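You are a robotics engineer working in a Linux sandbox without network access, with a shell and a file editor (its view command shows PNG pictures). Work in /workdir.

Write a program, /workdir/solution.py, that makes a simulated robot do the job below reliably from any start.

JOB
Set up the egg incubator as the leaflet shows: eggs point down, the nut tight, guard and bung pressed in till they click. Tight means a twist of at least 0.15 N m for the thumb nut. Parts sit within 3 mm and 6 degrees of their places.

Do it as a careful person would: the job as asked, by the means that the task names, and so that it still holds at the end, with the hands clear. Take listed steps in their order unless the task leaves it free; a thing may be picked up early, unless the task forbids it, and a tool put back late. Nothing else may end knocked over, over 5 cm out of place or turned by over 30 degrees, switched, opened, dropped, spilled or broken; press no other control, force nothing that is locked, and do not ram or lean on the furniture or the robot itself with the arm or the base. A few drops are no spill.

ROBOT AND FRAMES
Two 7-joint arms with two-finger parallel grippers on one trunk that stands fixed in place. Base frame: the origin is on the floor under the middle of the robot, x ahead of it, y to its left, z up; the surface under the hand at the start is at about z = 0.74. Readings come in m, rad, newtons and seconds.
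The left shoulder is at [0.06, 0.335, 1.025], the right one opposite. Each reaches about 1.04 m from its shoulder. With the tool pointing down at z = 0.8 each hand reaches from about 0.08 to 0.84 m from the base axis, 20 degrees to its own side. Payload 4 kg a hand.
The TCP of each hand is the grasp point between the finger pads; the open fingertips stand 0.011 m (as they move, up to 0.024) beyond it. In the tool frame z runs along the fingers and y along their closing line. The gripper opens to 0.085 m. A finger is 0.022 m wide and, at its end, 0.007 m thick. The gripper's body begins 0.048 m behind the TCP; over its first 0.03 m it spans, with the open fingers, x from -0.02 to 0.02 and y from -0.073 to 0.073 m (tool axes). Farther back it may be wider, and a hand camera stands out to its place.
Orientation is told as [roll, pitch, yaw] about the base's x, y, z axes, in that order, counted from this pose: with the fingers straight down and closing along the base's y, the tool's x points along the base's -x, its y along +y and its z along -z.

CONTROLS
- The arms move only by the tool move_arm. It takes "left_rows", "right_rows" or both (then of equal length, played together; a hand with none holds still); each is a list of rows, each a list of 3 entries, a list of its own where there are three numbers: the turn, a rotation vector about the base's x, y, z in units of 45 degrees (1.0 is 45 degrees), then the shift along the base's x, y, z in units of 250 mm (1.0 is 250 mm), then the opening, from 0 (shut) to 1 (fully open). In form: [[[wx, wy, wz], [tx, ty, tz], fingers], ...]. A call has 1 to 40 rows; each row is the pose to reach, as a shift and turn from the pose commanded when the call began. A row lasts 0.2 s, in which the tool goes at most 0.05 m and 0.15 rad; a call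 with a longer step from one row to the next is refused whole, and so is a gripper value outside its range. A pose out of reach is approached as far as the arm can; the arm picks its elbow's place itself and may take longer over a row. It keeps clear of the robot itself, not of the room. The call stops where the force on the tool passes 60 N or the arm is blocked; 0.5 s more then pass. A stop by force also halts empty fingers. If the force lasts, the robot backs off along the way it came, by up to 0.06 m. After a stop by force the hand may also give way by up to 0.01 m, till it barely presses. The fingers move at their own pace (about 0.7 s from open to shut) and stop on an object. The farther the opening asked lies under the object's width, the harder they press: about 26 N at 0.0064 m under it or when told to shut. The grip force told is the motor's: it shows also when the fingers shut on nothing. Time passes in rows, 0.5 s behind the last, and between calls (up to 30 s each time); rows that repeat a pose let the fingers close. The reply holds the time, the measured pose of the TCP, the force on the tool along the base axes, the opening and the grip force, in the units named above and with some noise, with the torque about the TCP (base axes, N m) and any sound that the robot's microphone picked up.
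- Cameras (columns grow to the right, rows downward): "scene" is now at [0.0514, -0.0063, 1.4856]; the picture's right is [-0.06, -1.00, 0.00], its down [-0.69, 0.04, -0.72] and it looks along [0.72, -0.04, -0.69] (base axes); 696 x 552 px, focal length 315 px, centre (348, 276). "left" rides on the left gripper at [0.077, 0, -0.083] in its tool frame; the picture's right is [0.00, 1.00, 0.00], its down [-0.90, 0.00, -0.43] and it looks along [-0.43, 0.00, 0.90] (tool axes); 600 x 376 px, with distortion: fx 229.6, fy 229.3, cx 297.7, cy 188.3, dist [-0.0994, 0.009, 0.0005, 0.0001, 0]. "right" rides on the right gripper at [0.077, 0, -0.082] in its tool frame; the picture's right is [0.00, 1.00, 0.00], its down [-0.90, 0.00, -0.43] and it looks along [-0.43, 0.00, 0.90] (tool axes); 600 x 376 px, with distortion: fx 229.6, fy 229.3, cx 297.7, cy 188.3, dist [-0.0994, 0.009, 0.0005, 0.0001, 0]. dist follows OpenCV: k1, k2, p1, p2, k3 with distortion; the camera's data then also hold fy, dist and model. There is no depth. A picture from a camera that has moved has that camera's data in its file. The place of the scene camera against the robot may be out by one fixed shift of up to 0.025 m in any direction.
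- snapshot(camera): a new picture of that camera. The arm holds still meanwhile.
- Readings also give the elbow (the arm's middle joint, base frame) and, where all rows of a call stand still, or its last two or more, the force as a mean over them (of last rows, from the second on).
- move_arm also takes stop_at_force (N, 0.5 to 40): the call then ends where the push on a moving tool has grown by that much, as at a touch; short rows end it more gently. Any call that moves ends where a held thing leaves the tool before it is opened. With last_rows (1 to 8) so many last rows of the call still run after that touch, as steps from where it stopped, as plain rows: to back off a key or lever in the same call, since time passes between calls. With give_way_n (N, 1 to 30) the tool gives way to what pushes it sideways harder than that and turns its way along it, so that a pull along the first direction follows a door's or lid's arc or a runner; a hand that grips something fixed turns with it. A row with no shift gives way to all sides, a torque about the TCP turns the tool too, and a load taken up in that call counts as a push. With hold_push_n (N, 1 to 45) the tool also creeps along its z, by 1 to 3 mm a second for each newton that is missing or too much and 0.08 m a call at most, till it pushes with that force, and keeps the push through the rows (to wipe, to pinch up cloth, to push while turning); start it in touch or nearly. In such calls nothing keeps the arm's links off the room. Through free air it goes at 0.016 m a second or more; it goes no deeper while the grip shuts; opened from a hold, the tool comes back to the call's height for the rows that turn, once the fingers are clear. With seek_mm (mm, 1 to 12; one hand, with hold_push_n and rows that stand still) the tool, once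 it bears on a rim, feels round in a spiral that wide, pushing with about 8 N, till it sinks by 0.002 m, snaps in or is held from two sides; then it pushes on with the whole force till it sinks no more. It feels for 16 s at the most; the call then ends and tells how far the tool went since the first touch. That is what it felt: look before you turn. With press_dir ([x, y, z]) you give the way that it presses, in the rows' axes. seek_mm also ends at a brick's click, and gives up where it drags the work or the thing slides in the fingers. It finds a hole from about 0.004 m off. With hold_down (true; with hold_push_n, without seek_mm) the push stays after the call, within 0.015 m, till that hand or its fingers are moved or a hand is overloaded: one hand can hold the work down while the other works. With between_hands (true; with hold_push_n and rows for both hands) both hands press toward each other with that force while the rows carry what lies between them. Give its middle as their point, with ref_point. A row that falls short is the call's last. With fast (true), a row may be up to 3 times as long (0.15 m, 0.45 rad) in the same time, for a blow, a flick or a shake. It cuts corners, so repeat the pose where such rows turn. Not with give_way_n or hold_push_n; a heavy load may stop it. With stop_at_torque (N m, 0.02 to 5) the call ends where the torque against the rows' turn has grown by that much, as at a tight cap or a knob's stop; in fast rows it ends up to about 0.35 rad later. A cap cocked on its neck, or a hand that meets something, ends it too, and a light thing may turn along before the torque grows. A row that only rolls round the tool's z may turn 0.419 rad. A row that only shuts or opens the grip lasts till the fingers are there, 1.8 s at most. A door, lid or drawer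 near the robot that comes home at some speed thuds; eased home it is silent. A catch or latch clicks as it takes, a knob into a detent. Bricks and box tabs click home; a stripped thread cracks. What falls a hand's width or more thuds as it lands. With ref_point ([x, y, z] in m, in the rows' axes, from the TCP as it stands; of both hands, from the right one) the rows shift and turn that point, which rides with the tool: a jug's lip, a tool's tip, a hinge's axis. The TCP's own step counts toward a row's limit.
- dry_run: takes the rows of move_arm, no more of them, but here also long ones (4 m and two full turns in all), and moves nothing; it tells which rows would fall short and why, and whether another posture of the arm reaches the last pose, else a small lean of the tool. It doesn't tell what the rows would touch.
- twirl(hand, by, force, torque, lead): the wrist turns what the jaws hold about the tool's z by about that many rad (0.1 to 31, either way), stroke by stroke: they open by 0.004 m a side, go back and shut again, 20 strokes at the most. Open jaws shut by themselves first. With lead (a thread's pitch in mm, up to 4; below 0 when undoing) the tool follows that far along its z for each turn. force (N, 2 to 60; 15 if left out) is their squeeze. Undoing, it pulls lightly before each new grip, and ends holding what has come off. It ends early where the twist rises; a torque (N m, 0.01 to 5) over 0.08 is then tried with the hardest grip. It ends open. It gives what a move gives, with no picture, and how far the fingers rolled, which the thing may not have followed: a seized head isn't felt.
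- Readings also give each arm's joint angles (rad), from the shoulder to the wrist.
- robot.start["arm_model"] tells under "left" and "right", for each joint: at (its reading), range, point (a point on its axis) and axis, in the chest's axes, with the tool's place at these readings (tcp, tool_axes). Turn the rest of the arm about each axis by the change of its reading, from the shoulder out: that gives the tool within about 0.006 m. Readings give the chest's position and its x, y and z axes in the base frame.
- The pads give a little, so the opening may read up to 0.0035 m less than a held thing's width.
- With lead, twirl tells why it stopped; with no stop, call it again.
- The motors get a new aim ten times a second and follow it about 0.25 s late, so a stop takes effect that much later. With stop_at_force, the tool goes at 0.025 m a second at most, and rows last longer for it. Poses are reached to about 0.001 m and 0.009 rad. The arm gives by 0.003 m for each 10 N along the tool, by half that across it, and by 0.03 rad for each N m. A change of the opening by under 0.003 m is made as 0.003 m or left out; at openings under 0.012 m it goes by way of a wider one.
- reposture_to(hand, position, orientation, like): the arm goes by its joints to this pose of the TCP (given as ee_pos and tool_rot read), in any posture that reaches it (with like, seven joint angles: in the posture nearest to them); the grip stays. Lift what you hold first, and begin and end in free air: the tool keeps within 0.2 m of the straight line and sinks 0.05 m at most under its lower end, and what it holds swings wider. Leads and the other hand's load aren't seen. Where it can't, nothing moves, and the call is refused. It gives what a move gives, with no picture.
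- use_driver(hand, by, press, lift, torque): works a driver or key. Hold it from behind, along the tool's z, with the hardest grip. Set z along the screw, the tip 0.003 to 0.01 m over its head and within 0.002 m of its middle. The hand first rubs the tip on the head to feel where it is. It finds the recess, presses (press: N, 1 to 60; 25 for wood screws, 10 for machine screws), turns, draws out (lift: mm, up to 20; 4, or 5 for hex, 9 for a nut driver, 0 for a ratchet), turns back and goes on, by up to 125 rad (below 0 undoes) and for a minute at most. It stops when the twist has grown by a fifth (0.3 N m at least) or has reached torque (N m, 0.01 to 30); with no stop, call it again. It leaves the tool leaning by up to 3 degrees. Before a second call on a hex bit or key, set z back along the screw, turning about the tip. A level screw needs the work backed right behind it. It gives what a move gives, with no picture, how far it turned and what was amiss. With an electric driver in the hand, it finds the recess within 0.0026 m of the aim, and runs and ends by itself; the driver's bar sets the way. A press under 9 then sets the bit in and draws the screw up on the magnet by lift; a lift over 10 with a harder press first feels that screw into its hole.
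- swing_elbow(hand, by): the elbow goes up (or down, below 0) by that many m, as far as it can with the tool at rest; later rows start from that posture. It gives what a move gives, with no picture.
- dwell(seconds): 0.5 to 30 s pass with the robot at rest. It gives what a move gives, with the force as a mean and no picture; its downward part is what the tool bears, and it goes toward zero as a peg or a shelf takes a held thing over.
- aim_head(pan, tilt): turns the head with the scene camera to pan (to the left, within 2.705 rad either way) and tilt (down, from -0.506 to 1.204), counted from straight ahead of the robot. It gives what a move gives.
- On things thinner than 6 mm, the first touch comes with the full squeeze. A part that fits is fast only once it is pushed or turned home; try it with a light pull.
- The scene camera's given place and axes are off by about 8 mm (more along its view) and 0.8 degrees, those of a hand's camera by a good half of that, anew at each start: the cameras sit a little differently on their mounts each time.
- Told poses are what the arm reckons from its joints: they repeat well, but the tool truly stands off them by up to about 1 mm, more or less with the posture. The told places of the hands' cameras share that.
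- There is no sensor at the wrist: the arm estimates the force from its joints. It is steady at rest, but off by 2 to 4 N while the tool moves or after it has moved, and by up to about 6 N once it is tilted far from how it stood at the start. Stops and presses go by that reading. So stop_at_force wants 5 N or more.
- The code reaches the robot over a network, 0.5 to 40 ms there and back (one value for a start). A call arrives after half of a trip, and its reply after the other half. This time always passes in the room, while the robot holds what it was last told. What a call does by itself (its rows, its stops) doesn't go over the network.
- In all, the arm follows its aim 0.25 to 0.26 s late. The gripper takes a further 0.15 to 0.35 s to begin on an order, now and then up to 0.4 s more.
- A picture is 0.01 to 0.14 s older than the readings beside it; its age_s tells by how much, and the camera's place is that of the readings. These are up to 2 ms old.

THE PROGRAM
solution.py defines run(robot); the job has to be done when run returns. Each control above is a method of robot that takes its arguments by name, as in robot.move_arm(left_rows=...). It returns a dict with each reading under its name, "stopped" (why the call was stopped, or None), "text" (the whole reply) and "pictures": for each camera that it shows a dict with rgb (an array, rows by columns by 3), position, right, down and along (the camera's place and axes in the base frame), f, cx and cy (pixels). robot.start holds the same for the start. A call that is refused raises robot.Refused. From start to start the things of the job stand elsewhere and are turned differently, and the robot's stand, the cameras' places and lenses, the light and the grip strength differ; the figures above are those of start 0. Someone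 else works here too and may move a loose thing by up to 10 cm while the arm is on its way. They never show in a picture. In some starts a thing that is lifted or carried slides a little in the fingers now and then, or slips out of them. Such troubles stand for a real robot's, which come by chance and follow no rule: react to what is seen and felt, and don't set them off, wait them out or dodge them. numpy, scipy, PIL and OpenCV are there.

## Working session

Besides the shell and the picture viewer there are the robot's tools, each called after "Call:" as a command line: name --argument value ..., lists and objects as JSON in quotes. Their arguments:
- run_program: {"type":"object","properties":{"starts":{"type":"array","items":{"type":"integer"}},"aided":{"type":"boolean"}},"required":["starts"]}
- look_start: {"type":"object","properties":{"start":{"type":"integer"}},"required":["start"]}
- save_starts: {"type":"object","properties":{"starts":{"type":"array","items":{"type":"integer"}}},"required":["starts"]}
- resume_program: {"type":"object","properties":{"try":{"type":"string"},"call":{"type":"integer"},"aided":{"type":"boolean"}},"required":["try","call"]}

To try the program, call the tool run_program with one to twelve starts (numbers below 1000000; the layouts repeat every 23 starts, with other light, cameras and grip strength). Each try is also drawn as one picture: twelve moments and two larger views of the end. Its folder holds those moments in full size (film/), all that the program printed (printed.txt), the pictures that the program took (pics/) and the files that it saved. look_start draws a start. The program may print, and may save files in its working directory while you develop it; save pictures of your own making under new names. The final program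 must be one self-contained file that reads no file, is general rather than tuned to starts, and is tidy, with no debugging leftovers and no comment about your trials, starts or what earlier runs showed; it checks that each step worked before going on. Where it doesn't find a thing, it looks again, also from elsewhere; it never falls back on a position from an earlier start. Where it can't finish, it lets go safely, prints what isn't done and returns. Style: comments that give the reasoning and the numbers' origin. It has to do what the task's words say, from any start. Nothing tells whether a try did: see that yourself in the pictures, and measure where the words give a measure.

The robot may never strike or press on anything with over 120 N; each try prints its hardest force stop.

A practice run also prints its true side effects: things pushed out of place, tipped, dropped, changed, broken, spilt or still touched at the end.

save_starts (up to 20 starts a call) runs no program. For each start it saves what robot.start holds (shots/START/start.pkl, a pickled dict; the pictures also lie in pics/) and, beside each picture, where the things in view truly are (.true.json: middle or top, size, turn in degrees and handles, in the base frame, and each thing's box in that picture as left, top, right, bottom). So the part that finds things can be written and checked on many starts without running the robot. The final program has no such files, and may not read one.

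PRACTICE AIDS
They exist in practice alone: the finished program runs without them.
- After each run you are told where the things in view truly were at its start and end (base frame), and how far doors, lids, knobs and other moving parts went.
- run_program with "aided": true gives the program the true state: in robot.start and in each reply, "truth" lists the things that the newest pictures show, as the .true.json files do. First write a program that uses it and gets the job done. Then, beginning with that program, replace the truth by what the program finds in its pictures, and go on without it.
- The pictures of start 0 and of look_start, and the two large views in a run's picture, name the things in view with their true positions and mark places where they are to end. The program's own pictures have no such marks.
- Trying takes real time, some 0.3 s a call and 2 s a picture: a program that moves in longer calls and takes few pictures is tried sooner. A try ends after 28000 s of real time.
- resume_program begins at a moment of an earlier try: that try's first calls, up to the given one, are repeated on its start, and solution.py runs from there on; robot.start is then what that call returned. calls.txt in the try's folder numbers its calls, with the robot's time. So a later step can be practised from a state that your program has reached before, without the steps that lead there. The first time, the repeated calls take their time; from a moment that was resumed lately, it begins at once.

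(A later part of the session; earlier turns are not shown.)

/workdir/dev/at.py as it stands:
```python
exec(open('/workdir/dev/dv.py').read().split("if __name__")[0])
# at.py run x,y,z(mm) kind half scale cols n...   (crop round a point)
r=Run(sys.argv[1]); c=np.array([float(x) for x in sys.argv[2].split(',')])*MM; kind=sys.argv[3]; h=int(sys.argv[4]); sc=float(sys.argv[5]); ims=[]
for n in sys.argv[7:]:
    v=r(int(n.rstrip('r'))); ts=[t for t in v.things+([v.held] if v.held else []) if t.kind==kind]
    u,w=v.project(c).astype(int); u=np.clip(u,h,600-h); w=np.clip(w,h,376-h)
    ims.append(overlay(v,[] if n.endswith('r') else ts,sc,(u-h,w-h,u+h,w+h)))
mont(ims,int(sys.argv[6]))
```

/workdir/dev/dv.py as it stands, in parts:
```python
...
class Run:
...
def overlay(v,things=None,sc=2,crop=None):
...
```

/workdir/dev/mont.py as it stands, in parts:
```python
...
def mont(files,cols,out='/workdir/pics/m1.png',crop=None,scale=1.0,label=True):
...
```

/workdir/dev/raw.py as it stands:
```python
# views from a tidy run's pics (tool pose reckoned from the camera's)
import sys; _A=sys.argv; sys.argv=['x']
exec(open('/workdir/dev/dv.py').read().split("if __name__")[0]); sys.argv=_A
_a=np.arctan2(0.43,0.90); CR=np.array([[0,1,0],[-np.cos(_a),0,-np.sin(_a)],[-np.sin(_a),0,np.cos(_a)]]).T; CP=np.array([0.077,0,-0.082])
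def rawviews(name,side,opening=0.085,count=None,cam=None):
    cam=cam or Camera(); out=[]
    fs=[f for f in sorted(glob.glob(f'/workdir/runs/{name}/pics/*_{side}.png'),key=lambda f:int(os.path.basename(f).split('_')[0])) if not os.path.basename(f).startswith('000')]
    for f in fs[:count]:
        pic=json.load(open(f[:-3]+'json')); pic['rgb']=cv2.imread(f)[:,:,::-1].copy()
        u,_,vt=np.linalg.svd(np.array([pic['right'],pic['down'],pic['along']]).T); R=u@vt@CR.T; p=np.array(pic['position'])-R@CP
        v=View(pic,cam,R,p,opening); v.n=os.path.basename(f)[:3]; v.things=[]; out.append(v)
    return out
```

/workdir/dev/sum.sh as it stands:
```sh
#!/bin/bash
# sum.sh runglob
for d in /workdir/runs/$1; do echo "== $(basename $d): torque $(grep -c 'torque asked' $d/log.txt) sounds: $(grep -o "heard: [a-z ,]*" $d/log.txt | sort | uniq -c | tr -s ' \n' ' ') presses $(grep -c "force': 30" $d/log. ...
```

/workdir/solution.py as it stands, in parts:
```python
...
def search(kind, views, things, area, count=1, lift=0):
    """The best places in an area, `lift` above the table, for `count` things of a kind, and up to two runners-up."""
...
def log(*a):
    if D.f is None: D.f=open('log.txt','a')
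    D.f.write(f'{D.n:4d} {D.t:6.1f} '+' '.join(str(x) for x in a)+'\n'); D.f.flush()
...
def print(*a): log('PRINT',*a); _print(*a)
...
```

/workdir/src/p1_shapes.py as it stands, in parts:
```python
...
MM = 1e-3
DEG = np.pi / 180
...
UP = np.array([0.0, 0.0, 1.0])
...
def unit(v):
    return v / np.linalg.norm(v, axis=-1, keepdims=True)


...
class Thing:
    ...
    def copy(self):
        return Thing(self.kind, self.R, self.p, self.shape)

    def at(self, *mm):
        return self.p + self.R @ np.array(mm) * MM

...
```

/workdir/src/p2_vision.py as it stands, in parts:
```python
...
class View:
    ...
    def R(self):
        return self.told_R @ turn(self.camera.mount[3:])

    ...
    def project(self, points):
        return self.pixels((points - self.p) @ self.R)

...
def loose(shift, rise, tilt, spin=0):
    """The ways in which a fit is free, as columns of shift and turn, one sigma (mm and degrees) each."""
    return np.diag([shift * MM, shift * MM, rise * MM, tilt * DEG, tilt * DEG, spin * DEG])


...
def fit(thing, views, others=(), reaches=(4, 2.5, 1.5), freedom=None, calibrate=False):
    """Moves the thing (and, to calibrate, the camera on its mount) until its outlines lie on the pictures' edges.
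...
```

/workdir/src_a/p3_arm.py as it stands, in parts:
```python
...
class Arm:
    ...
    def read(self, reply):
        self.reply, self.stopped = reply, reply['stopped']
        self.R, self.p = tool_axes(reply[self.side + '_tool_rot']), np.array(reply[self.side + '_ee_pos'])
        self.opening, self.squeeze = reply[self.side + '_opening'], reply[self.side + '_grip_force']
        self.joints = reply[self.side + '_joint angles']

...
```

```bash
cd /workdir && dev/sum.sh '049*'; grep -E "STEP|PRINT|PLAN|inspect|CLOSER|LOST|APPLIED|lower.*False" runs/049_start515/log.txt | cut -c1-165 | sed -n 12,120p
```

```text
== 049_start2306: torque 1 sounds:  2 heard: snap 2 heard: thud  presses 2
== 049_start515: torque 1 sounds:  2 heard: snap  presses 5
== 049_start539: torque 1 sounds:  2 heard: snap  presses 2
== 049_start609: torque 1 sounds:  2 heard: snap  presses 2
== 049_start632: torque 1 sounds:  2 heard: snap  presses 2
== 049_start696: torque 1 sounds:  2 heard: snap  presses 2
 112  203.1 inspect plate:0.73(647.0,-114.4,781.9) t0.5 off seat (0.8,0.2,0.0) dyaw 0.2
 112  203.1 STEP 4 the thumb nut cpu 31 real 227
 112  203.1 PLAN nut (593.1,30.6,740.0) right cost 0.4 w 26 room 12 Seat (615.8,-120.4,787.9) t0 0.7s
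 132  233.6 inspect nut:0.80(615.7,-120.8,793.4) t0.2 off seat (0.3,-0.2,5.7) dyaw -0.0
 143  437.3 inspect nut:0.87(615.8,-120.9,787.4) t0.3 off seat (0.5,-0.1,-0.6) dyaw -0.0
 143  437.3 STEP 5 egg 1 cpu 34 real 530
 143  437.3 PLAN egg (813.4,-255.1,754.8) right cost 11.7 w 43 room 12 Thing (520.0,-310.6,754.8) t79 2.7s
 154  459.8 load egg:0.00(519.3,-310.1,824.8) t78.9 px 1.34 slip (0.2,0.4,-1.2) (-0.8,0.7,0.0) illus (-0.0,0.1,0.1) (-0.2,-1.2,0.0) APPLIED egg:0.00(519.6,-309.6,824
 158  468.7 PLAN egg (520.0,-310.6,754.8) right cost 6.7 w 43 room 12 Seat (653.1,-145.9,770.4) t0 1.6s
 161  478.9 refit [161] LOST egg:0.00(520.0,-310.6,754.8) t79.0 rate 0.04 moved 
 161  478.9 PRINT Setback: the egg is not where it was.
 171  501.9 CLOSER egg:0.81(515.1,-310.3,754.8) t79.0 -> egg:0.84(515.5,-310.5,754.8) t79.0
 171  501.9 PLAN egg (515.5,-310.5,754.8) right cost 7.7 w 43 room 12 Seat (653.1,-145.9,770.4) t0 1.6s
 179  518.6 PRINT Setback: the egg slipped out of the fingers.
 189  536.1 CLOSER egg:0.90(510.6,-325.6,767.4) t102.0 -> egg:0.92(510.3,-325.3,767.4) t102.0
 189  536.1 PLAN egg (510.3,-325.3,767.4) right cost 11.1 w 43 room 12 Thing (520.0,-310.6,754.8) t79 3.3s
 204  567.4 PLAN egg (520.0,-310.6,754.8) right cost 7.7 w 43 room 12 Seat (653.1,-145.9,770.4) t0 1.7s
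 215  589.4 load egg:0.00(652.9,-146.4,840.9) t0.1 px 0.89 slip (-0.2,-0.1,0.7) (-0.7,0.0,0.7) illus (-0.2,0.1,0.0) (-0.1,0.3,-0.1) APPLIED egg:0.00(652.2,-146.7,841
 230  617.0 inspect egg:0.76(653.1,-146.4,770.1) t0.8 off seat (-0.0,0.2,-0.5) dyaw -0.1
 230  617.0 STEP 6 egg 2 cpu 59 real 693
 230  617.0 PLAN egg (664.2,-592.9,740.0) right cost 2.3 w 43 room 12 Seat (640.5,-83.6,770.7) t0 1.5s
 251  654.2 inspect egg:0.78(640.7,-83.7,769.7) t1.5 off seat (0.1,0.1,-0.9) dyaw -0.0
 251  654.2 STEP 7 egg 3 cpu 62 real 735
 251  654.2 PLAN egg (668.0,-308.7,740.0) right cost 4.9 w 43 room 12 Seat (700.9,-71.3,770.7) t0 1.2s
 271  685.8 inspect egg:0.78(702.3,-71.9,770.9) t1.5 off seat (-0.4,-0.6,-0.3) dyaw 0.1
 271  685.8 STEP 8 egg 4 cpu 65 real 770
 271  685.8 PLAN egg (760.1,-587.3,740.0) right cost 5.8 w 43 room 12 Seat (580.2,-94.8,771.1) t0 0.8s
 295  724.1 inspect egg:0.84(580.7,-95.2,770.5) t1.9 off seat (0.9,0.0,-0.4) dyaw -0.1
 295  724.1 STEP 9 egg 5 cpu 69 real 813
 295  724.1 PLAN egg (766.5,-509.1,740.0) right cost 6.6 w 43 room 12 Seat (591.4,-158.3,770.8) t0 0.5s
 316  757.7 inspect egg:0.84(592.9,-158.8,770.9) t1.7 off seat (1.0,0.1,-0.2) dyaw -0.1
 316  757.7 STEP 10 egg 6 cpu 72 real 847
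 316  757.7 PLAN egg (790.8,-375.7,752.0) right cost 8.8 w 43 room 12 Seat (713.1,-134.1,771.0) t0 0.3s
 340  794.3 inspect egg:0.90(715.5,-132.6,770.3) t5.6 off seat (-0.4,-0.8,-0.5) dyaw -0.1
 340  794.3 PLAN egg (715.5,-132.6,770.3) right cost 11.5 w 43 room 12 Seat (713.9,-133.9,770.7) t0 0.4s
 360  817.4 inspect egg:0.87(714.1,-134.3,770.4) t0.7 off seat (-0.6,0.0,-0.3) dyaw -0.0
 360  817.4 STEP 11 the cover cpu 76 real 906
 360  817.4 PLAN cover (705.5,256.2,740.0) left cost 2.9 w 12 room 12 Seat (675.2,-109.3,782.0) t0 0.0s
 381  851.8 inspect cover:0.68(673.9,-109.5,782.0) t0.1 off seat (-0.5,0.2,-0.2) dyaw 0.0
 381  851.8 STEP 12 the bung cpu 78 real 945
 381  851.8 PLAN bung (532.8,85.5,740.0) right cost 2.5 w 27 room 12 Seat (772.1,-90.7,844.0) t0 0.4s
 403  888.7 inspect bung:0.72(773.1,-90.5,851.2) t0.6 off seat (0.1,-0.9,7.4) dyaw -0.0
 410  902.9 PLAN bung (772.4,-90.5,850.7) right cost 3.4 w 27 room 12 Seat (773.0,-89.7,843.7) t0 0.4s
 425  928.1 PLAN bung (580.0,-340.0,740.0) right cost 2.2 w 27 room 12 Seat (773.0,-89.7,843.7) t0 0.3s
 436  943.1 load bung:0.00(773.2,-88.8,914.4) t0.4 px 0.89 slip (0.3,0.0,2.2) (0.0,0.4,0.0) illus (-0.7,0.1,1.0) (-0.0,-0.6,-0.0) APPLIED bung:0.00(773.5,-88.7,916.6
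 446  953.4 inspect bung:0.76(773.9,-89.6,851.0) t0.3 off seat (-0.4,-0.5,7.2) dyaw 0.1
 453  967.7 PLAN bung (773.2,-89.6,850.8) right cost 3.4 w 27 room 12 Seat (774.3,-89.1,843.8) t0 0.4s
 468  992.6 PLAN bung (460.0,40.0,740.0) right cost 2.3 w 27 room 12 Seat (774.3,-89.1,843.8) t0 0.3s
 478 1007.5 load bung:0.00(774.3,-89.2,914.1) t0.5 px 1.46 slip (-0.2,-0.2,2.2) (0.0,0.2,0.0) illus (-0.3,-0.0,0.6) (-0.0,-0.7,-0.0) APPLIED bung:0.00(774.1,-89.4,91
 488 1017.7 inspect bung:0.75(773.9,-89.7,851.5) t0.4 off seat (-0.3,-0.7,7.7) dyaw 0.0
 495 1032.2 PLAN bung (773.6,-89.9,850.8) right cost 3.4 w 27 room 12 Seat (774.3,-89.0,843.8) t0 0.4s
 510 1057.5 PLAN bung (460.0,40.0,740.0) right cost 2.3 w 27 room 12 Seat (774.3,-89.0,843.8) t0 0.4s
 512 1059.0 refit [512] LOST bung:0.00(460.0,40.0,740.0) t0.0 rate 0.11 moved 
 512 1059.0 PRINT Setback: the bung is not where it was.
 517 1066.6 PLAN bung (454.4,43.6,740.0) right cost 2.8 w 27 room 12 Seat (775.3,-92.3,843.8) t0 0.3s
 538 1095.4 inspect bung:0.77(774.1,-89.3,851.1) t0.2 off seat (-0.3,-0.4,7.4) dyaw -0.0
 545 1110.6 STEP 13 the thermometer cpu 89 real 1267
 545 1110.6 PLAN thermometer (629.3,-529.1,754.5) right cost 11.2 w 30 room 12 Thing (560.0,-320.3,754.5) t90 1.2s
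 559 1137.3 PLAN thermometer (560.0,-320.3,754.5) right cost 7.2 w 30 room 12 Seat (582.8,-124.9,816.7) t0 0.3s
 582 1182.4 inspect thermometer:0.80(583.0,-125.4,817.2) t0.3 off seat (-0.2,1.0,0.5) dyaw 0.1
 582 1182.4 PRINT done sim 1182 cpu 93 real 1345
```

```bash
cd /workdir && for r in 403,411 446,453 488,495 538,545; do awk -v a=${r%,*} -v b=${r#*,} '$1>a && $1<=b && $3=="."' runs/049_start515/log.txt | cut -c1-215 | sed 's/ \+/ /g; s/ \. move_//'; echo; done; cat dev/press.py | head -30; grep -H "stop_at_force': 30" runs/*_start{9,101,124}/log.txt | cut -c1-230 | sed 's/ \+/ /g; s/runs\///; s/\/log.txt//; s/ \. move_//; s/{.stop_at_force.: 30}//' | grep -E "\((7[0-9][0-9]|8)" | cut -c1-190
```

```text
 404 890.5 r 5 (773.3,-91.0,968.1) (0.1,23.9,-150.3) F (-1.6,-1.8,1.9) op 11.9 0.0 q 
 406 891.7 r 1 (773.6,-91.0,967.8) (0.1,24.0,-150.3) F (-1.6,-1.6,2.6) op 0.0 29.6 q 
 407 893.2 r 5 (773.0,-90.6,906.7) (0.1,23.8,-149.8) F (-0.2,-1.3,2.2) op 0.0 29.4 q 
 408 894.1 r 2 (772.3,-90.1,901.4) (0.1,23.8,-149.8) F (-0.9,-0.8,2.1) op 0.0 29.5 q 
 409 901.2 r 40 {'stop_at_force': 30} (767.1,-93.1,893.3) (0.0,25.5,-149.9) F (-4.7,-2.8,6.7) op 0.0 27.9 q stopped in row 33 (right hand): the force on the tool changed by as much as was asked; the co
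 410 902.9 r 6 (768.6,-92.1,962.4) (0.1,25.7,-149.9) F (-0.4,-0.7,1.7) op 0.0 29.6 q 
 411 905.2 r 7 (764.0,-90.9,953.2) (-0.8,22.2,175.5) F (-0.1,-2.0,1.8) op 38.8 0.1 q 

 447 954.8 r 3 (774.2,-89.5,967.5) (-0.1,23.9,-150.2) F (-1.3,-2.0,1.1) op 12.2 0.0 q 
 449 955.9 r 1 (774.2,-89.4,967.7) (-0.2,24.0,-150.2) F (-1.4,-2.0,1.2) op 0.0 30.4 q 
 450 957.5 r 5 (774.0,-89.7,907.2) (-0.1,24.0,-150.2) F (-1.5,-1.1,0.9) op 0.0 30.2 q 
 451 958.4 r 2 (773.2,-88.9,901.0) (0.2,23.6,-149.5) F (-0.6,-0.9,2.9) op 0.0 30.8 q 
 452 966.0 r 40 {'stop_at_force': 30} (767.3,-91.9,894.9) (0.1,24.5,-150.3) F (-4.5,-3.7,6.5) op 0.0 28.3 q stopped in row 36 (right hand): the force on the tool changed by as much as was asked; the co
 453 967.7 r 6 (768.9,-90.3,962.5) (0.1,24.4,-150.3) F (0.8,-2.1,0.5) op 0.0 30.7 q 

 489 1019.5 r 5 (773.9,-89.7,966.6) (0.0,23.8,-150.0) F (-0.4,-1.7,1.1) op 11.9 0.1 q 
 491 1020.7 r 1 (773.8,-89.8,966.7) (0.0,23.8,-150.0) F (-0.2,-2.0,0.8) op 0.0 29.2 q 
 492 1022.0 r 4 (774.1,-89.8,908.0) (0.0,23.8,-150.0) F (0.1,-0.9,2.2) op 0.0 29.5 q 
 493 1022.9 r 2 (774.1,-89.8,900.4) (0.0,24.5,-150.0) F (-1.7,-0.2,3.4) op 0.0 29.2 q 
 494 1030.5 r 39 {'stop_at_force': 30} (768.1,-92.1,893.5) (0.4,25.6,-150.0) F (-4.3,-0.5,5.7) op 0.0 27.7 q stopped in row 35 (right hand): the force on the tool changed by as much as was asked; the co
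 495 1032.2 r 6 (769.1,-91.2,961.7) (0.5,25.8,-149.9) F (-0.1,-1.5,1.7) op 0.0 29.6 q 

 539 1096.8 r 3 (774.3,-89.3,967.5) (-0.1,23.8,-150.1) F (-1.3,-1.1,0.8) op 12.2 0.1 q 
 541 1098.0 r 1 (774.3,-89.5,967.7) (-0.1,23.8,-150.1) F (-1.1,-1.0,0.9) op 0.0 27.3 q 
 542 1099.5 r 5 (774.8,-89.3,906.1) (0.0,24.3,-150.1) F (-0.3,-1.6,2.1) op 0.0 27.6 q 
 543 1100.4 r 2 (774.0,-89.4,902.1) (-0.1,23.7,-150.1) F (-1.5,-1.0,2.6) op 0.0 27.6 q 
 544 1108.9 r 40 {'stop_at_force': 30} (772.2,-89.8,890.2) (0.5,26.5,-149.8) F (-3.1,-1.3,5.1) op 0.0 27.2 q stopped in row 40 (right hand): the force on the tool changed by as much as was asked; the co
 545 1110.6 r 6 (772.8,-89.6,959.4) (0.6,26.4,-149.7) F (-1.9,-1.3,2.2) op 0.0 27.5 q 

import re,glob,sys,numpy as np
rows=[]
for f in sorted(sum([glob.glob(f'/workdir/runs/{g}/log.txt') for g in sys.argv[1:]],[])):
    prev=None
    for l in open(f):
        m=re.search(r'\. move_ ([lr]) (\d+) (\{.*?\})? ?\(([^)]*)\) \(([^)]*)\) F \(([^)]*)\)',l)
        if not m: continue
        p,r,F=[np.array([float(x) for x in m[i].split(',')]) for i in(4,5,6)]
        if m[3] and re.search(r"force': (28|30|40)",m[3]):
            sh=np.array([60,335*(1 if m[1]=='l' else -1)]); u=p[:2]-sh; d=np.linalg.norm(u); u/=d; t=np.array([-u[1],u[0]])
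            dp=p-prev[0]; dF=F-prev[2]
            rows.append((d,f.split('/')[3],m[1],'bung' if p[2]>870 else 'guard',prev[1][1],r[1]-prev[1][1],dp[:2]@u,dp[:2]@t,dp[2],dF[:2]@u,dF[:2]@t,dF[2],int(m[2]),'stop' if 'stopped' in l else '','snap' if 'snap' in l else 'NONE'))
        prev=p,r,F
for r in sorted(rows):
    if not r[13] or r[14]=='NONE' or r[0]>640: print('%4.0f %-13s %s %-5s pitch %5.1f %+.1f slide rad %5.1f tan %5.1f dz %5.1f F rad %5.1f tan %5.1f z %5.1f rows %d %s %s'%r)
print(len(rows),sum(r[14]=='NONE' for r in rows))
033_start124: 91 170.0 r 37  (775.5,-89.2,842.5) (-0.1,17.7,-165.1) F (-0.3,-4.2,2.4) op 0.0 27.2 q stopped in row 35 (right hand): the force on the tool changed by as much as was a
033_start124: 370 812.7 r 40  (766.4,-92.3,894.1) (0.2,25.8,-150.2) F (-4.2,-3.5,2.1) op 0.0 27.1 q stopped in row 37 (right hand): the force on the tool changed by as much as was as
033_start124: 418 894.1 r 40  (768.9,-91.0,894.4) (-0.2,24.7,-150.1) F (-2.5,-4.4,1.6) op 0.0 26.8 q stopped in row 34 (right hand): the force on the tool changed by as much as was a
033_start124: 459 958.2 r 40  (768.6,-89.7,890.0) (0.2,24.7,-150.3) F (-0.5,-3.3,-2.4) op 0.0 29.5 q stopped in row 36 (right hand): the force on the tool changed by as much as was a
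```

```bash
cd /workdir && python3 dev/press.py '02[4-9]*' '03[0-5]*' '049*' | cut -c1-140 | sed 's/ \+/ /g'; grep "stop_at_force': 30" runs/049_start515/log.txt | head -2 | cut -c130-400; python3 dev/at.py 2>&1 | tail -3; grep -n "look" runs/049_start515/log.txt | awk '$2>400 && $2<420 || $2>536 && $2<548' | cut -c1-40
```

```text
 644 032_start127 l bung pitch 0.2 +0.0 slide rad -3.2 tan -0.1 dz -11.4 F rad -0.9 tan 0.7 z 0.9 rows 34 stop snap
 650 028_start119 r guard pitch 0.1 +0.5 slide rad -1.1 tan -1.0 dz -5.0 F rad 0.1 tan -1.3 z 3.0 rows 30 stop snap
 652 033_start130 r guard pitch 0.1 +1.3 slide rad -1.1 tan 0.0 dz -5.9 F rad -1.3 tan 0.5 z 0.5 rows 31 stop snap
 655 024_start107 r guard pitch 0.0 +0.1 slide rad 1.3 tan -0.4 dz -7.0 F rad -7.8 tan -3.0 z 25.6 rows 24 snap
 656 033_start130 r bung pitch 7.8 +1.0 slide rad -3.0 tan 0.3 dz -11.3 F rad -2.2 tan 0.8 z 2.2 rows 35 stop snap
 658 024_start107 r bung pitch 7.6 +0.8 slide rad 1.5 tan -1.4 dz -11.8 F rad 1.4 tan -0.1 z 4.9 rows 28 stop snap
 671 033_start132 r guard pitch 8.0 +0.6 slide rad -2.5 tan -0.7 dz -6.3 F rad -0.6 tan -1.0 z 1.5 rows 32 stop snap
 674 033_start132 r bung pitch 8.0 +1.6 slide rad -2.0 tan -0.8 dz -11.6 F rad -1.7 tan -0.1 z 3.3 rows 36 stop snap
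 675 026_start109 r bung pitch 8.1 +1.9 slide rad -1.3 tan 0.2 dz -10.5 F rad -1.2 tan -1.1 z 1.6 rows 36 stop snap
 675 024_start109 r guard pitch 7.9 +0.3 slide rad 1.7 tan -0.4 dz -7.3 F rad -7.5 tan -0.7 z 23.0 rows 24 snap
 676 024_start109 r bung pitch 8.1 +0.2 slide rad 1.2 tan -0.2 dz -12.1 F rad -5.8 tan -1.4 z 24.3 rows 28 snap
 680 024_start109 r bung pitch 8.0 +1.0 slide rad 4.9 tan -1.0 dz -8.6 F rad 0.4 tan -0.1 z 3.8 rows 29 stop NONE
 683 024_start109 r bung pitch 7.9 +1.1 slide rad 3.5 tan 0.2 dz -8.3 F rad -4.9 tan -4.0 z 37.7 rows 34 NONE
 684 024_start109 r bung pitch 8.2 +2.0 slide rad 10.0 tan 1.9 dz -12.0 F rad 10.0 tan 3.2 z 21.3 rows 30 NONE
 691 028_start123 l guard pitch 7.9 +0.7 slide rad -2.5 tan -0.8 dz -6.6 F rad 0.1 tan 1.3 z 5.2 rows 33 stop snap
 747 033_start124 r bung pitch 24.0 +1.8 slide rad -5.4 tan -1.8 dz -7.5 F rad -3.0 tan -0.5 z 2.9 rows 40 stop NONE
 747 049_start515 r bung pitch 23.8 +1.7 slide rad -5.9 tan -1.2 dz -8.1 F rad -4.2 tan -0.7 z 4.6 rows 40 stop NONE
 748 049_start515 r bung pitch 23.6 +0.9 slide rad -6.6 tan -0.9 dz -6.1 F rad -4.6 tan -1.4 z 3.6 rows 40 stop NONE
 749 049_start515 r bung pitch 24.5 +1.1 slide rad -6.4 tan -0.2 dz -6.9 F rad -2.6 tan 0.6 z 2.3 rows 39 stop NONE
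 750 033_start124 r bung pitch 24.2 +0.5 slide rad -4.7 tan -0.6 dz -6.8 F rad -2.4 tan -0.3 z 4.1 rows 40 stop NONE
 750 033_start124 r bung pitch 24.0 +0.7 slide rad -5.1 tan 1.5 dz -11.3 F rad -0.4 tan 0.0 z -1.1 rows 40 stop snap
 753 049_start515 r bung pitch 23.7 +2.8 slide rad -1.8 tan 0.2 dz -11.9 F rad -1.6 tan 0.2 z 2.5 rows 40 stop snap
 757 033_start124 r guard pitch 16.0 +1.7 slide rad -2.7 tan -0.9 dz -6.4 F rad -1.7 tan -2.2 z 2.7 rows 37 stop snap
 758 049_start515 r guard pitch 15.7 +2.6 slide rad -1.1 tan -0.6 dz -5.1 F rad -2.0 tan -0.7 z 2.4 rows 36 stop snap
93 8
d in row 35 (right hand): the force on the tool changed by as much as was asked; the commanded pose now  ['heard: snap']
 in row 33 (right hand): the force on the tool changed by as much as was asked; the commanded pose now  
    r=Run(sys.argv[1]); c=np.array([float(x) for x in sys.argv[2].split(',')])*MM; kind=sys.argv[3]; h=int(sys.argv[4]); sc=float(sys.argv[5]); ims=[]
          ~~~~~~~~^^^
IndexError: list index out of range
640: 401  887.0 look right
642: 403  888.7 look right
646: 405  890.5 look right
655: 412  905.2 look right
660: 416  909.9 look right
849: 538 1095.4 look right
853: 540 1096.8 look right
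863: 547 1115.2 look right
```

```bash
cd /workdir && cut -c1-200 runs/034_start124/printed.txt | head -50; tail -n 45 runs/034_start124/solution.py | cut -c1-200; grep -h "inspect bung" runs/033_start124/log.txt runs/024_start109/log.txt; python3 - <<'E'
import re,glob,numpy as np
for kind in('bung',):
    rows=[]
    for f in sorted(glob.glob('/workdir/runs/0[2-5]*/log.txt')):
        off=None
        for l in open(f):
            m=re.search(r'inspect '+kind+r'.* t([\d.]+) .*off seat \(([^)]*)\)',l)
            if m: off=(float(m[1]),*eval(m[2]))
            if off and "stop_at_force': 30" in l: rows.append((np.hypot(off[1],off[2]),off[0],off[3],'snap' in l)); off=None
    a=np.array(rows); print(np.round(np.sort(a[a[:,3]>0,0]),1),'fail',a[a[:,3]==0].round(1).tolist())
E
```

```text
(24,) 0 F rad -8.0 tan -1.2 z 22.7 moved rad 2.1 tan -0.9 z -4.9 lag rad 1.8 z 23.3 turn (-0.1,-0.6,0.4) span 0.651
(24,) 0.12 F rad -5.7 tan -0.2 z 22.3 moved rad 0.5 tan 1.0 z -5.4 lag rad 3.0 z 23.2 turn (0.2,-1.0,-0.0) span 0.651
(24,) 0.22 F rad -1.6 tan -0.5 z 22.2 moved rad 0.7 tan 0.5 z -4.7 lag rad 5.3 z 23.4 turn (0.6,-1.5,-0.5) span 0.651
(24,) 0.33 F rad -0.1 tan -0.3 z 22.5 moved rad -2.1 tan -0.5 z -5.1 lag rad 6.2 z 23.3 turn (0.5,-2.3,-0.0) span 0.651
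(32,) 0 F rad -9.8 tan -0.8 z 25.6 moved rad 2.7 tan -0.2 z -5.4 lag rad 2.1 z 22.9 turn (0.8,-0.6,-0.1) span 0.652
(32,) 0.12 F rad -7.3 tan -0.3 z 24.6 moved rad -0.2 tan -0.8 z -4.5 lag rad 2.5 z 23.0 turn (1.0,-1.2,0.5) span 0.652
(32,) 0.22 F rad -3.1 tan -0.7 z 23.3 moved rad -1.6 tan -0.1 z -5.3 lag rad 4.2 z 23.1 turn (1.1,-2.0,0.0) span 0.652
(32,) 0.33 F rad 2.2 tan 0.7 z 22.7 moved rad -1.7 tan 0.0 z -4.9 lag rad 6.4 z 23.3 turn (0.3,-1.7,-0.6) span 0.652
done sim 1051 cpu 1 real 917
def print(*a): log('PRINT',*a); _print(*a)
def _state(job,k):
    return dict(k=k,n=D.n,area=np.packbits(job.area),start={**D.start,**{k:v for a in job.arms for k,v in a.reply.items() if k.startswith(a.side)}},things=[dump(t) for t in job.things],built=[job.thin
def run(robot):
    spy=Spy(robot)
    if RESUME:
        spy.start={**pickle.loads(zlib.decompress(base64.b64decode(RESUME)))['start'],**robot.start}
    D.start={k:v for k,v in spy.start.items() if k not in('pictures','truth','text')}
    job=D.job=Job(spy); k0=0; states=[]
    if RESUME:
        st=pickle.loads(zlib.decompress(base64.b64decode(RESUME))); k0=st['k']; D.n=st['n']
        job.area=np.unpackbits(st['area'])[:REACH.size].reshape(REACH.shape)>0 if 'area' in st else REACH; job.things=[Thing(*t[:3]) for t in st['things']]; job.built=[job.things[i] for i in st['built
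        for a,x in zip(job.arms,st['arms']): a.camera.__dict__.update(x['cam']); a.asked=x['asked']; a.parked=x['parked']
    steps=job.steps()
    try:
        for k,(name,step) in enumerate(steps):
            if k<k0 or (FAULT and k not in FAULT.get('steps',[k])): continue
            if ONLY and k>=ONLY: break
            D.step=k; states.append(_state(job,k)); log('STEP',k,name,f'cpu {time.process_time():.0f} real {time.time()-D.t0:.0f}')
            try: step()
            except Trouble as e:
                print('Stopped:',e,'at',name)
                if not (FAULT and ('steps' in FAULT or name.startswith('egg'))): break
            finally: pickle.dump(dict(views=D.views,states=states),open('dev.pkl','wb'))
        else: print('done',f'sim {D.t:.0f} cpu {time.process_time():.0f} real {time.time()-D.t0:.0f}')
        states.append(_state(job,k+1)); job.finish()
    except Exception: print(traceback.format_exc())
    pickle.dump(dict(views=D.views,states=states),open('dev.pkl','wb'))
def _exp(job):
    bung=[t for t in job.built if t.kind=='bung'][0]; cover=[t for t in job.built if t.kind=='cover'][0]
    for pitches in ((24,),(32,)):
        try: arm,R,p=job.come_over(bung,bung.at(0,0,20),0,pitches)
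        except Trouble as e: print(e); continue
        arm.set_opening(0)
        away=unit((p-arm.shoulder)*[1,1,0]); tan=np.cross(UP,away)
        for slant in (0,0.12,0.22,0.33):
            arm.descend(R,p,[10*MM,4*MM]); arm.follow([(arm.R,arm.p)]*3); F0=np.array(arm.reply[arm.side+'_force']); p0=arm.p.copy(); R0=arm.R.copy()
            aim=p-UP*24*MM-away*slant*24*MM
            poses=[(R,p0+(p-p0)*s) for s in(.3,.6,1)]+[(R,p+(aim-p)*s) for s in np.r_[np.linspace(.05,1,20),1,1,1]]
            arm.follow(poses); F=np.array(arm.reply[arm.side+'_force'])-F0; d=arm.p-p0; lag=arm.p-aim
            print(pitches,slant,'F rad %.1f tan %.1f z %.1f'%(F@away,F@tan,F[2]),'moved rad %.1f tan %.1f z %.1f'%(d@away/MM,d@tan/MM,d[2]/MM),'lag rad %.1f z %.1f'%(lag@away/MM,lag[2]/MM),'turn',f1(r
            lagv=arm.p-aim
            arm.call('move_arm',**{arm.side+'_rows':[[[0,0,0],((p+UP*10*MM-aim)*s/0.25).tolist(),0] for s in(.25,.5,.75,1,1)]})
        arm.rise()
Job.steps=lambda self:[(str(k),lambda:_exp(self)) for k in range(14)]
 364  799.3 inspect bung:0.73(771.4,-89.8,851.6) t0.3 off seat (-0.9,-0.5,7.8) dyaw 0.1
 412  881.3 inspect bung:0.72(773.5,-89.4,851.1) t0.4 off seat (-0.3,-0.6,7.4) dyaw 0.0
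 453  945.2 inspect bung:0.73(773.3,-88.9,850.8) t0.2 off seat (-0.3,-0.1,7.2) dyaw 0.1
 307  684.4 inspect bung:0.76(678.7,-82.3,852.0) t0.3 off seat (-0.4,0.1,8.2) dyaw -0.0
 343  741.8 inspect bung:0.68(677.9,-84.5,843.7) t0.2 off seat (0.3,-0.7,0.4) dyaw -0.0
 378  794.0 inspect bung:0.86(677.4,-83.0,852.1) t0.4 off seat (-0.4,0.2,8.7) dyaw -0.0
[0.1 0.2 0.2 0.2 0.2 0.3 0.3 0.4 0.4 0.4 0.4 0.4 0.4 0.4 0.5 0.5 0.5 0.6
 0.6 0.6 0.6 0.6 0.7 0.7 0.7 0.7 0.7 0.7 0.8 0.8 0.9 0.9 0.9 1.  1.  1.1
 1.4 4.8] fail [[1.0, 0.3, 7.8, 0.0], [0.7, 0.4, 7.4, 0.0], [0.9, 0.6, 7.4, 0.0], [0.6, 0.3, 7.2, 0.0], [0.8, 0.4, 7.7, 0.0]]
```

```bash
cd /workdir && cat > /tmp/d.py <<'E'
exec(open('/workdir/dev/raw.py').read())
ims=[]
for name in('049_start515','033_start124'):
    r=Run(name); L=open(r.d+'/log.txt').read().split('\n')
    presses=[int(l.split()[0]) for l in L if "stop_at_force': 30" in l and 'snap' not in l]
    for n in presses:
        ns=sorted(r.meta); before=[k for k in ns if k<n][-3:]; after=[k for k in ns if k>n][:2]
        for tag,ks in(('before',before),('after',after)):
            vs=[r(k) for k in ks]; b=[t for t in vs[-1].things if t.kind=='bung'][0].copy(); o=[t for t in vs[-1].things if t.kind!='bung']
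            c=[t for t in o if t.kind=='cover'][0]; fit(c,vs,o,(4,2.5,1.5),loose(1,.3,0,.25)); hole=c.at(-100,0,62)
            fit(b,vs,o,(6,4,2.5,1.5),loose(3,3,10)); u=unit((b.p-[.06,-.335,0])*[1,1,0]); t=np.cross(UP,u); d=b.middle-hole-UP*10*MM
            print(name,n,tag,ks,'score %.2f tilt rad %.1f tan %.1f  off rad %.1f tan %.1f z %.1f'%(b.score,b.R[:,2]@u/DEG,b.R[:,2]@t/DEG,d@u/MM,d@t/MM,d[2]/MM))
            if name[:3]=='049':
                for v in vs[-1:]:
                    x,y=v.project(b.middle); ims.append(overlay(v,[],4,(x-45,y-40,x+45,y+40)))
mont(ims,3)
E
python3 /tmp/d.py
```

```text
049_start515 409 before [401, 403, 405] score 0.77 tilt rad 0.7 tan -3.4  off rad -0.8 tan -0.6 z 6.9
049_start515 409 after [412, 416] score 0.73 tilt rad -24.3 tan -5.7  off rad -3.4 tan -0.6 z 7.1
049_start515 452 before [444, 446, 448] score 0.79 tilt rad -2.6 tan -1.9  off rad -1.0 tan -0.3 z 6.3
049_start515 452 after [455, 459] score 0.74 tilt rad -7.7 tan -2.9  off rad -2.9 tan -0.4 z 8.3
049_start515 494 before [486, 488, 490] score 0.77 tilt rad 0.7 tan -1.8  off rad -0.7 tan -0.4 z 7.5
049_start515 494 after [497, 501] score 0.76 tilt rad -23.9 tan -6.2  off rad -3.6 tan -0.9 z 6.2
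033_start124 370 before [362, 364, 366] score 0.75 tilt rad -1.3 tan -0.5  off rad -1.7 tan -0.2 z 7.2
033_start124 370 after [373, 377] score 0.77 tilt rad -22.5 tan -3.5  off rad -4.2 tan -0.2 z 4.8
033_start124 418 before [410, 412, 414] score 0.75 tilt rad 0.2 tan -1.6  off rad -0.9 tan -0.4 z 7.1
033_start124 418 after [421, 425] score 0.73 tilt rad -7.5 tan -3.3  off rad -1.6 tan -0.2 z 7.5
```

```bash
cd /workdir && ls && cp -r src src_049 && wc -l src/*.py && grep -n "def press" -A75 src/p3_arm.py
```

```text
__pycache__
build.sh
dev
log.txt
pics
runs
shots
solution.py
solution_038.py
src
src_013
src_014
src_017
src_019
src_024
src_028
src_033
src_038
src_a
start0
tab.py
   143 src/dev_hooks.py
   310 src/p1_shapes.py
   540 src/p2_vision.py
   453 src/p3_arm.py
   619 src/p4_job.py
  2065 total
169:    def press(self, R, p, travel, force):
170-        """Presses straight down on something that the fingertips touch at p, and that may sink by `travel`.
171-
172-        The joints give. On a rigid top d m from the shoulder, the tool lags its aim by (0.33 + 1.1 d^2) mm a newton,
173-        and outward by a third of that. The aim leads by as much, or the force would be 20 degrees off the vertical.
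174-        """
175-        away = (p - self.shoulder) * [1, 1, 0]
176-        lag = (0.33 + 1.1 * away @ away) * MM * (UP + unit(away) / 3)
177-        # The rows go on for 5 N more, so that it is the force that ends the call.
178-        self.move(R, p - travel * UP - (force + 5) * lag, 1.2 * MM, stop_at_force=force)
179-
180-    def set_opening(self, opening):
181-        self.asked = float(np.clip(opening, 0, FULL_OPENING))
182-        self.follow([(self.R, self.p)])
183-
184-    def points(self):
185-        """Points on the hand and on its load, in the tool's frame."""
186-        points = [hand_points(self.opening)[::2], hand_points(self.asked)[1::2]]
187-        if self.load:
188-            shape = self.load.shape
189-            points += [skin(c, h, 15 * MM) @ self.load.R.T + self.load.p for c, h in zip(shape.centres, shape.halves)]
190-        return np.vstack(points)
191-
192-    def route(self, R, p, things):
193-        """The cheapest of some ways to a pose: up, across while turning, and down, drawn in as far as is needed."""
194-        start, change = tool_angles(self.R), tool_angles(R) - tool_angles(self.R)
195-        # The last joint can't pass half a turn either way, which decides the way round for the yaw.
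196-        (_, heading, *_), (_, new_heading, *_, twist) = self.posture(self.R, self.p), self.posture(R, p)
197-        expected = twist + self.outward * self.joints[6] + new_heading - heading
198-        change[2] = expected + wrap(change[2] - expected)
199-        points = self.points()
200-        slow = 2 if self.load else 1        # a load goes at 0.1 m/s, since one that slips out rolls on at its speed
201-        ends, best = np.array([self.p, p]), (np.inf, None)
202-        inward = unit((self.shoulder - ends) * [1, 1, 0])
203-        leeway = np.maximum(np.linalg.norm(self.shoulder - ends, axis=1) - 0.35, 0)
204-        for detour, lift, draw in sorted((lift + draw / 2, lift, draw) for lift in (0, 0.02, 0.04, 0.07, 0.1, 0.14, 0.2)
205-                                         for draw in (0, 0.03, 0.07, 0.12, 0.2)):
206-            if 20 * detour >= best[0]:
207-                break
208-            corner = ends + inward * np.minimum(draw, leeway)[:, None]
209-            corner[:, 2] = np.maximum(ends[:, 2], ends[:, 2].min() + lift)
210-            angles, places, crossing = [], [], []
211-            for a, b, s0, s1 in ((self.p, corner[0], 0, 0), (corner[0], corner[1], 0, 1), (corner[1], p, 1, 1)):
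212-                count = max(slow * np.linalg.norm(b - a) / ROW_SHIFT, np.abs(change).sum() * (s1 - s0) / ROW_TURN)
213-                if count > 0.02:
214-                    # Each leg's last pose comes twice, so that the arm doesn't cut the corner.
215-                    s = np.r_[np.arange(1, int(count) + 2) / (int(count) + 1), 1][:, None]
216-                    angles.append(start + change * (s0 + (s1 - s0) * s)), places.append(a + (b - a) * s)
217-                    crossing += [s1 > s0] * len(s)
218-            if not places:
219-                return [(R, p)]
220-            axes, places = tool_axes(np.vstack(angles)), np.vstack(places)
221-            span, _, upper, _, roll, bend, _ = self.posture(axes, places)
222-            gap, height = clearance(axes, places, points, things)
223-            # Something may have been moved unseen, so the way across passes over the tallest loose thing, an egg.
224-            low = height[crossing].min(initial=1)
225-            cost = (20 * detour + 40 * np.exp(-gap.min() / (8 * MM)) + 8 * np.exp(-gap / (10 * MM)).sum() / slow
226-                    + 8 * ramp(low, 80 * MM, 50 * MM) + 100 * max(0.1 - upper.min(), 0)       # see unwind
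227-                    + 10 * ramp(span, 0.715, 0.74).max() ** 2 + 50 * (span > 0.735).sum()
228-                    + 10 * ramp(bend, 1.85, 2.05).max() ** 2 + 10 * ramp(bend * np.cos(roll), 0.5, 0.1).max() ** 2)
229-            if gap.min() > 2 * MM and cost < best[0]:
230-                best = cost, list(zip(axes, places))
231-        if best[1] is None:
232-            raise Trouble(f'there is no free way for the {self.side} hand')
233-        return best[1]
234-
235-    def travel(self, R, p, things):
236-        """Goes to a pose over the things. The controller lets the elbow drift, which may leave the tool short."""
237-        for _ in range(4):
238-            if clearance(self.R[None], self.p[None], self.points(), things)[0] < 4 * MM:
239-                self.rise(25 * MM)
240-        for retry in range(3):
241-            if retry == 2 or self.joints[1] < -0.1:
242-                self.unwind(things)
243-            elif retry == 1:
244-                self.call('swing_elbow', hand=self.side, by=0.1)
```

```bash
cd /workdir && grep -n "def \|^class " src/p4_job.py && cat dev/resume.py && cat dev/press.py
```

```text
32:class Seat(Thing):
35:    def __init__(self, kind, holder, place, reluctance=0):
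40:    def renewed(self):
43:    def released(self):
48:    def holds(self, part, proud=0):
57:class Job:
58:    def __init__(self, robot):
70:    def go(self, arm, R, p):
77:    def view_from(self, arm, xy, height, twist):
92:    def views_of(self, point, height):
97:    def nearer_arm(self, point):
100:    def sweep(self, arm, twist):
103:    def calibrate(self, arm):
120:    def missing(self):
124:    def parts_missing(self):
127:    def unbuilt(self, kind):
130:    def search_missing(self, views, area=True, kinds=PARTS, lift=0):
146:    def search_seats(self, kind, views):
154:    def look_closer(self, hint, views, lift):
164:    def survey(self):
173:    def search_table(self, views):
180:    def search_tops(self, point, views):
192:    def refitted(self, thing, views, freedom=None):
204:    def still_there(self, thing, views, freedom=None):
211:    def look_around(self, point):
232:    def follow_incubator(self, views):
251:    def take(self, plan):
287:    def apparent_slip(self, arm, thing, view):
308:    def look_at_load(self, arm):
323:    def spun_for(self, arm, goal):
330:    def tool_for(self, arm, goal, spin, above=0):
334:    def let_go(self, arm):
341:    def rest(self, arm, place):
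354:    def set_aside(self, arm):
363:    def measure_holder(self, seat, views):
373:    def insert(self, arm, seat):
408:    def lower(self, arm, R, p, seat):
417:    def inspect(self, part, seat, views):
432:    def free_seats(self, kind):
439:    def seated(self, kind):
444:    def bring(self, kind):
472:    def install(self, kind, fasten=None):
493:    def recover(self, trouble):
512:    def stand_over(self, part, point, opening, pitches):
525:    def come_over(self, part, point, opening, pitches=(0, 8, -8, 16, -16, 24, -24)):
535:    def draw_out(self, part):
552:    def press_home(self, part, seat):
566:    def tighten(self, nut, seat):
585:    def finish(self):
596:    def steps(self):
608:def run(robot):
import sys,pickle,zlib,base64,subprocess
subprocess.run(['/workdir/build.sh','dev'])
st=next(s for s in pickle.load(open(f'/workdir/runs/{sys.argv[1]}/dev.pkl','rb'))['states'] if s['k']==int(sys.argv[2]))
s=open('/workdir/solution.py').read().replace('RESUME = None','RESUME = '+repr(base64.b64encode(zlib.compress(pickle.dumps(st))).decode()))
if len(sys.argv)>3: s=s.replace('ONLY = None','ONLY = '+sys.argv[3])
open('/workdir/solution.py','w').write(s); print('call',st['n'])
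import re,glob,sys,numpy as np
rows=[]
for f in sorted(sum([glob.glob(f'/workdir/runs/{g}/log.txt') for g in sys.argv[1:]],[])):
    prev=None
    for l in open(f):
        m=re.search(r'\. move_ ([lr]) (\d+) (\{.*?\})? ?\(([^)]*)\) \(([^)]*)\) F \(([^)]*)\)',l)
        if not m: continue
        p,r,F=[np.array([float(x) for x in m[i].split(',')]) for i in(4,5,6)]
        if m[3] and re.search(r"force': (28|30|40)",m[3]):
            sh=np.array([60,335*(1 if m[1]=='l' else -1)]); u=p[:2]-sh; d=np.linalg.norm(u); u/=d; t=np.array([-u[1],u[0]])
            dp=p-prev[0]; dF=F-prev[2]
            rows.append((d,f.split('/')[3],m[1],'bung' if p[2]>870 else 'guard',prev[1][1],r[1]-prev[1][1],dp[:2]@u,dp[:2]@t,dp[2],dF[:2]@u,dF[:2]@t,dF[2],int(m[2]),'stop' if 'stopped' in l else '','snap' if 'snap' in l else 'NONE'))
        prev=p,r,F
for r in sorted(rows):
    if not r[13] or r[14]=='NONE' or r[0]>640: print('%4.0f %-13s %s %-5s pitch %5.1f %+.1f slide rad %5.1f tan %5.1f dz %5.1f F rad %5.1f tan %5.1f z %5.1f rows %d %s %s'%r)
print(len(rows),sum(r[14]=='NONE' for r in rows))
```

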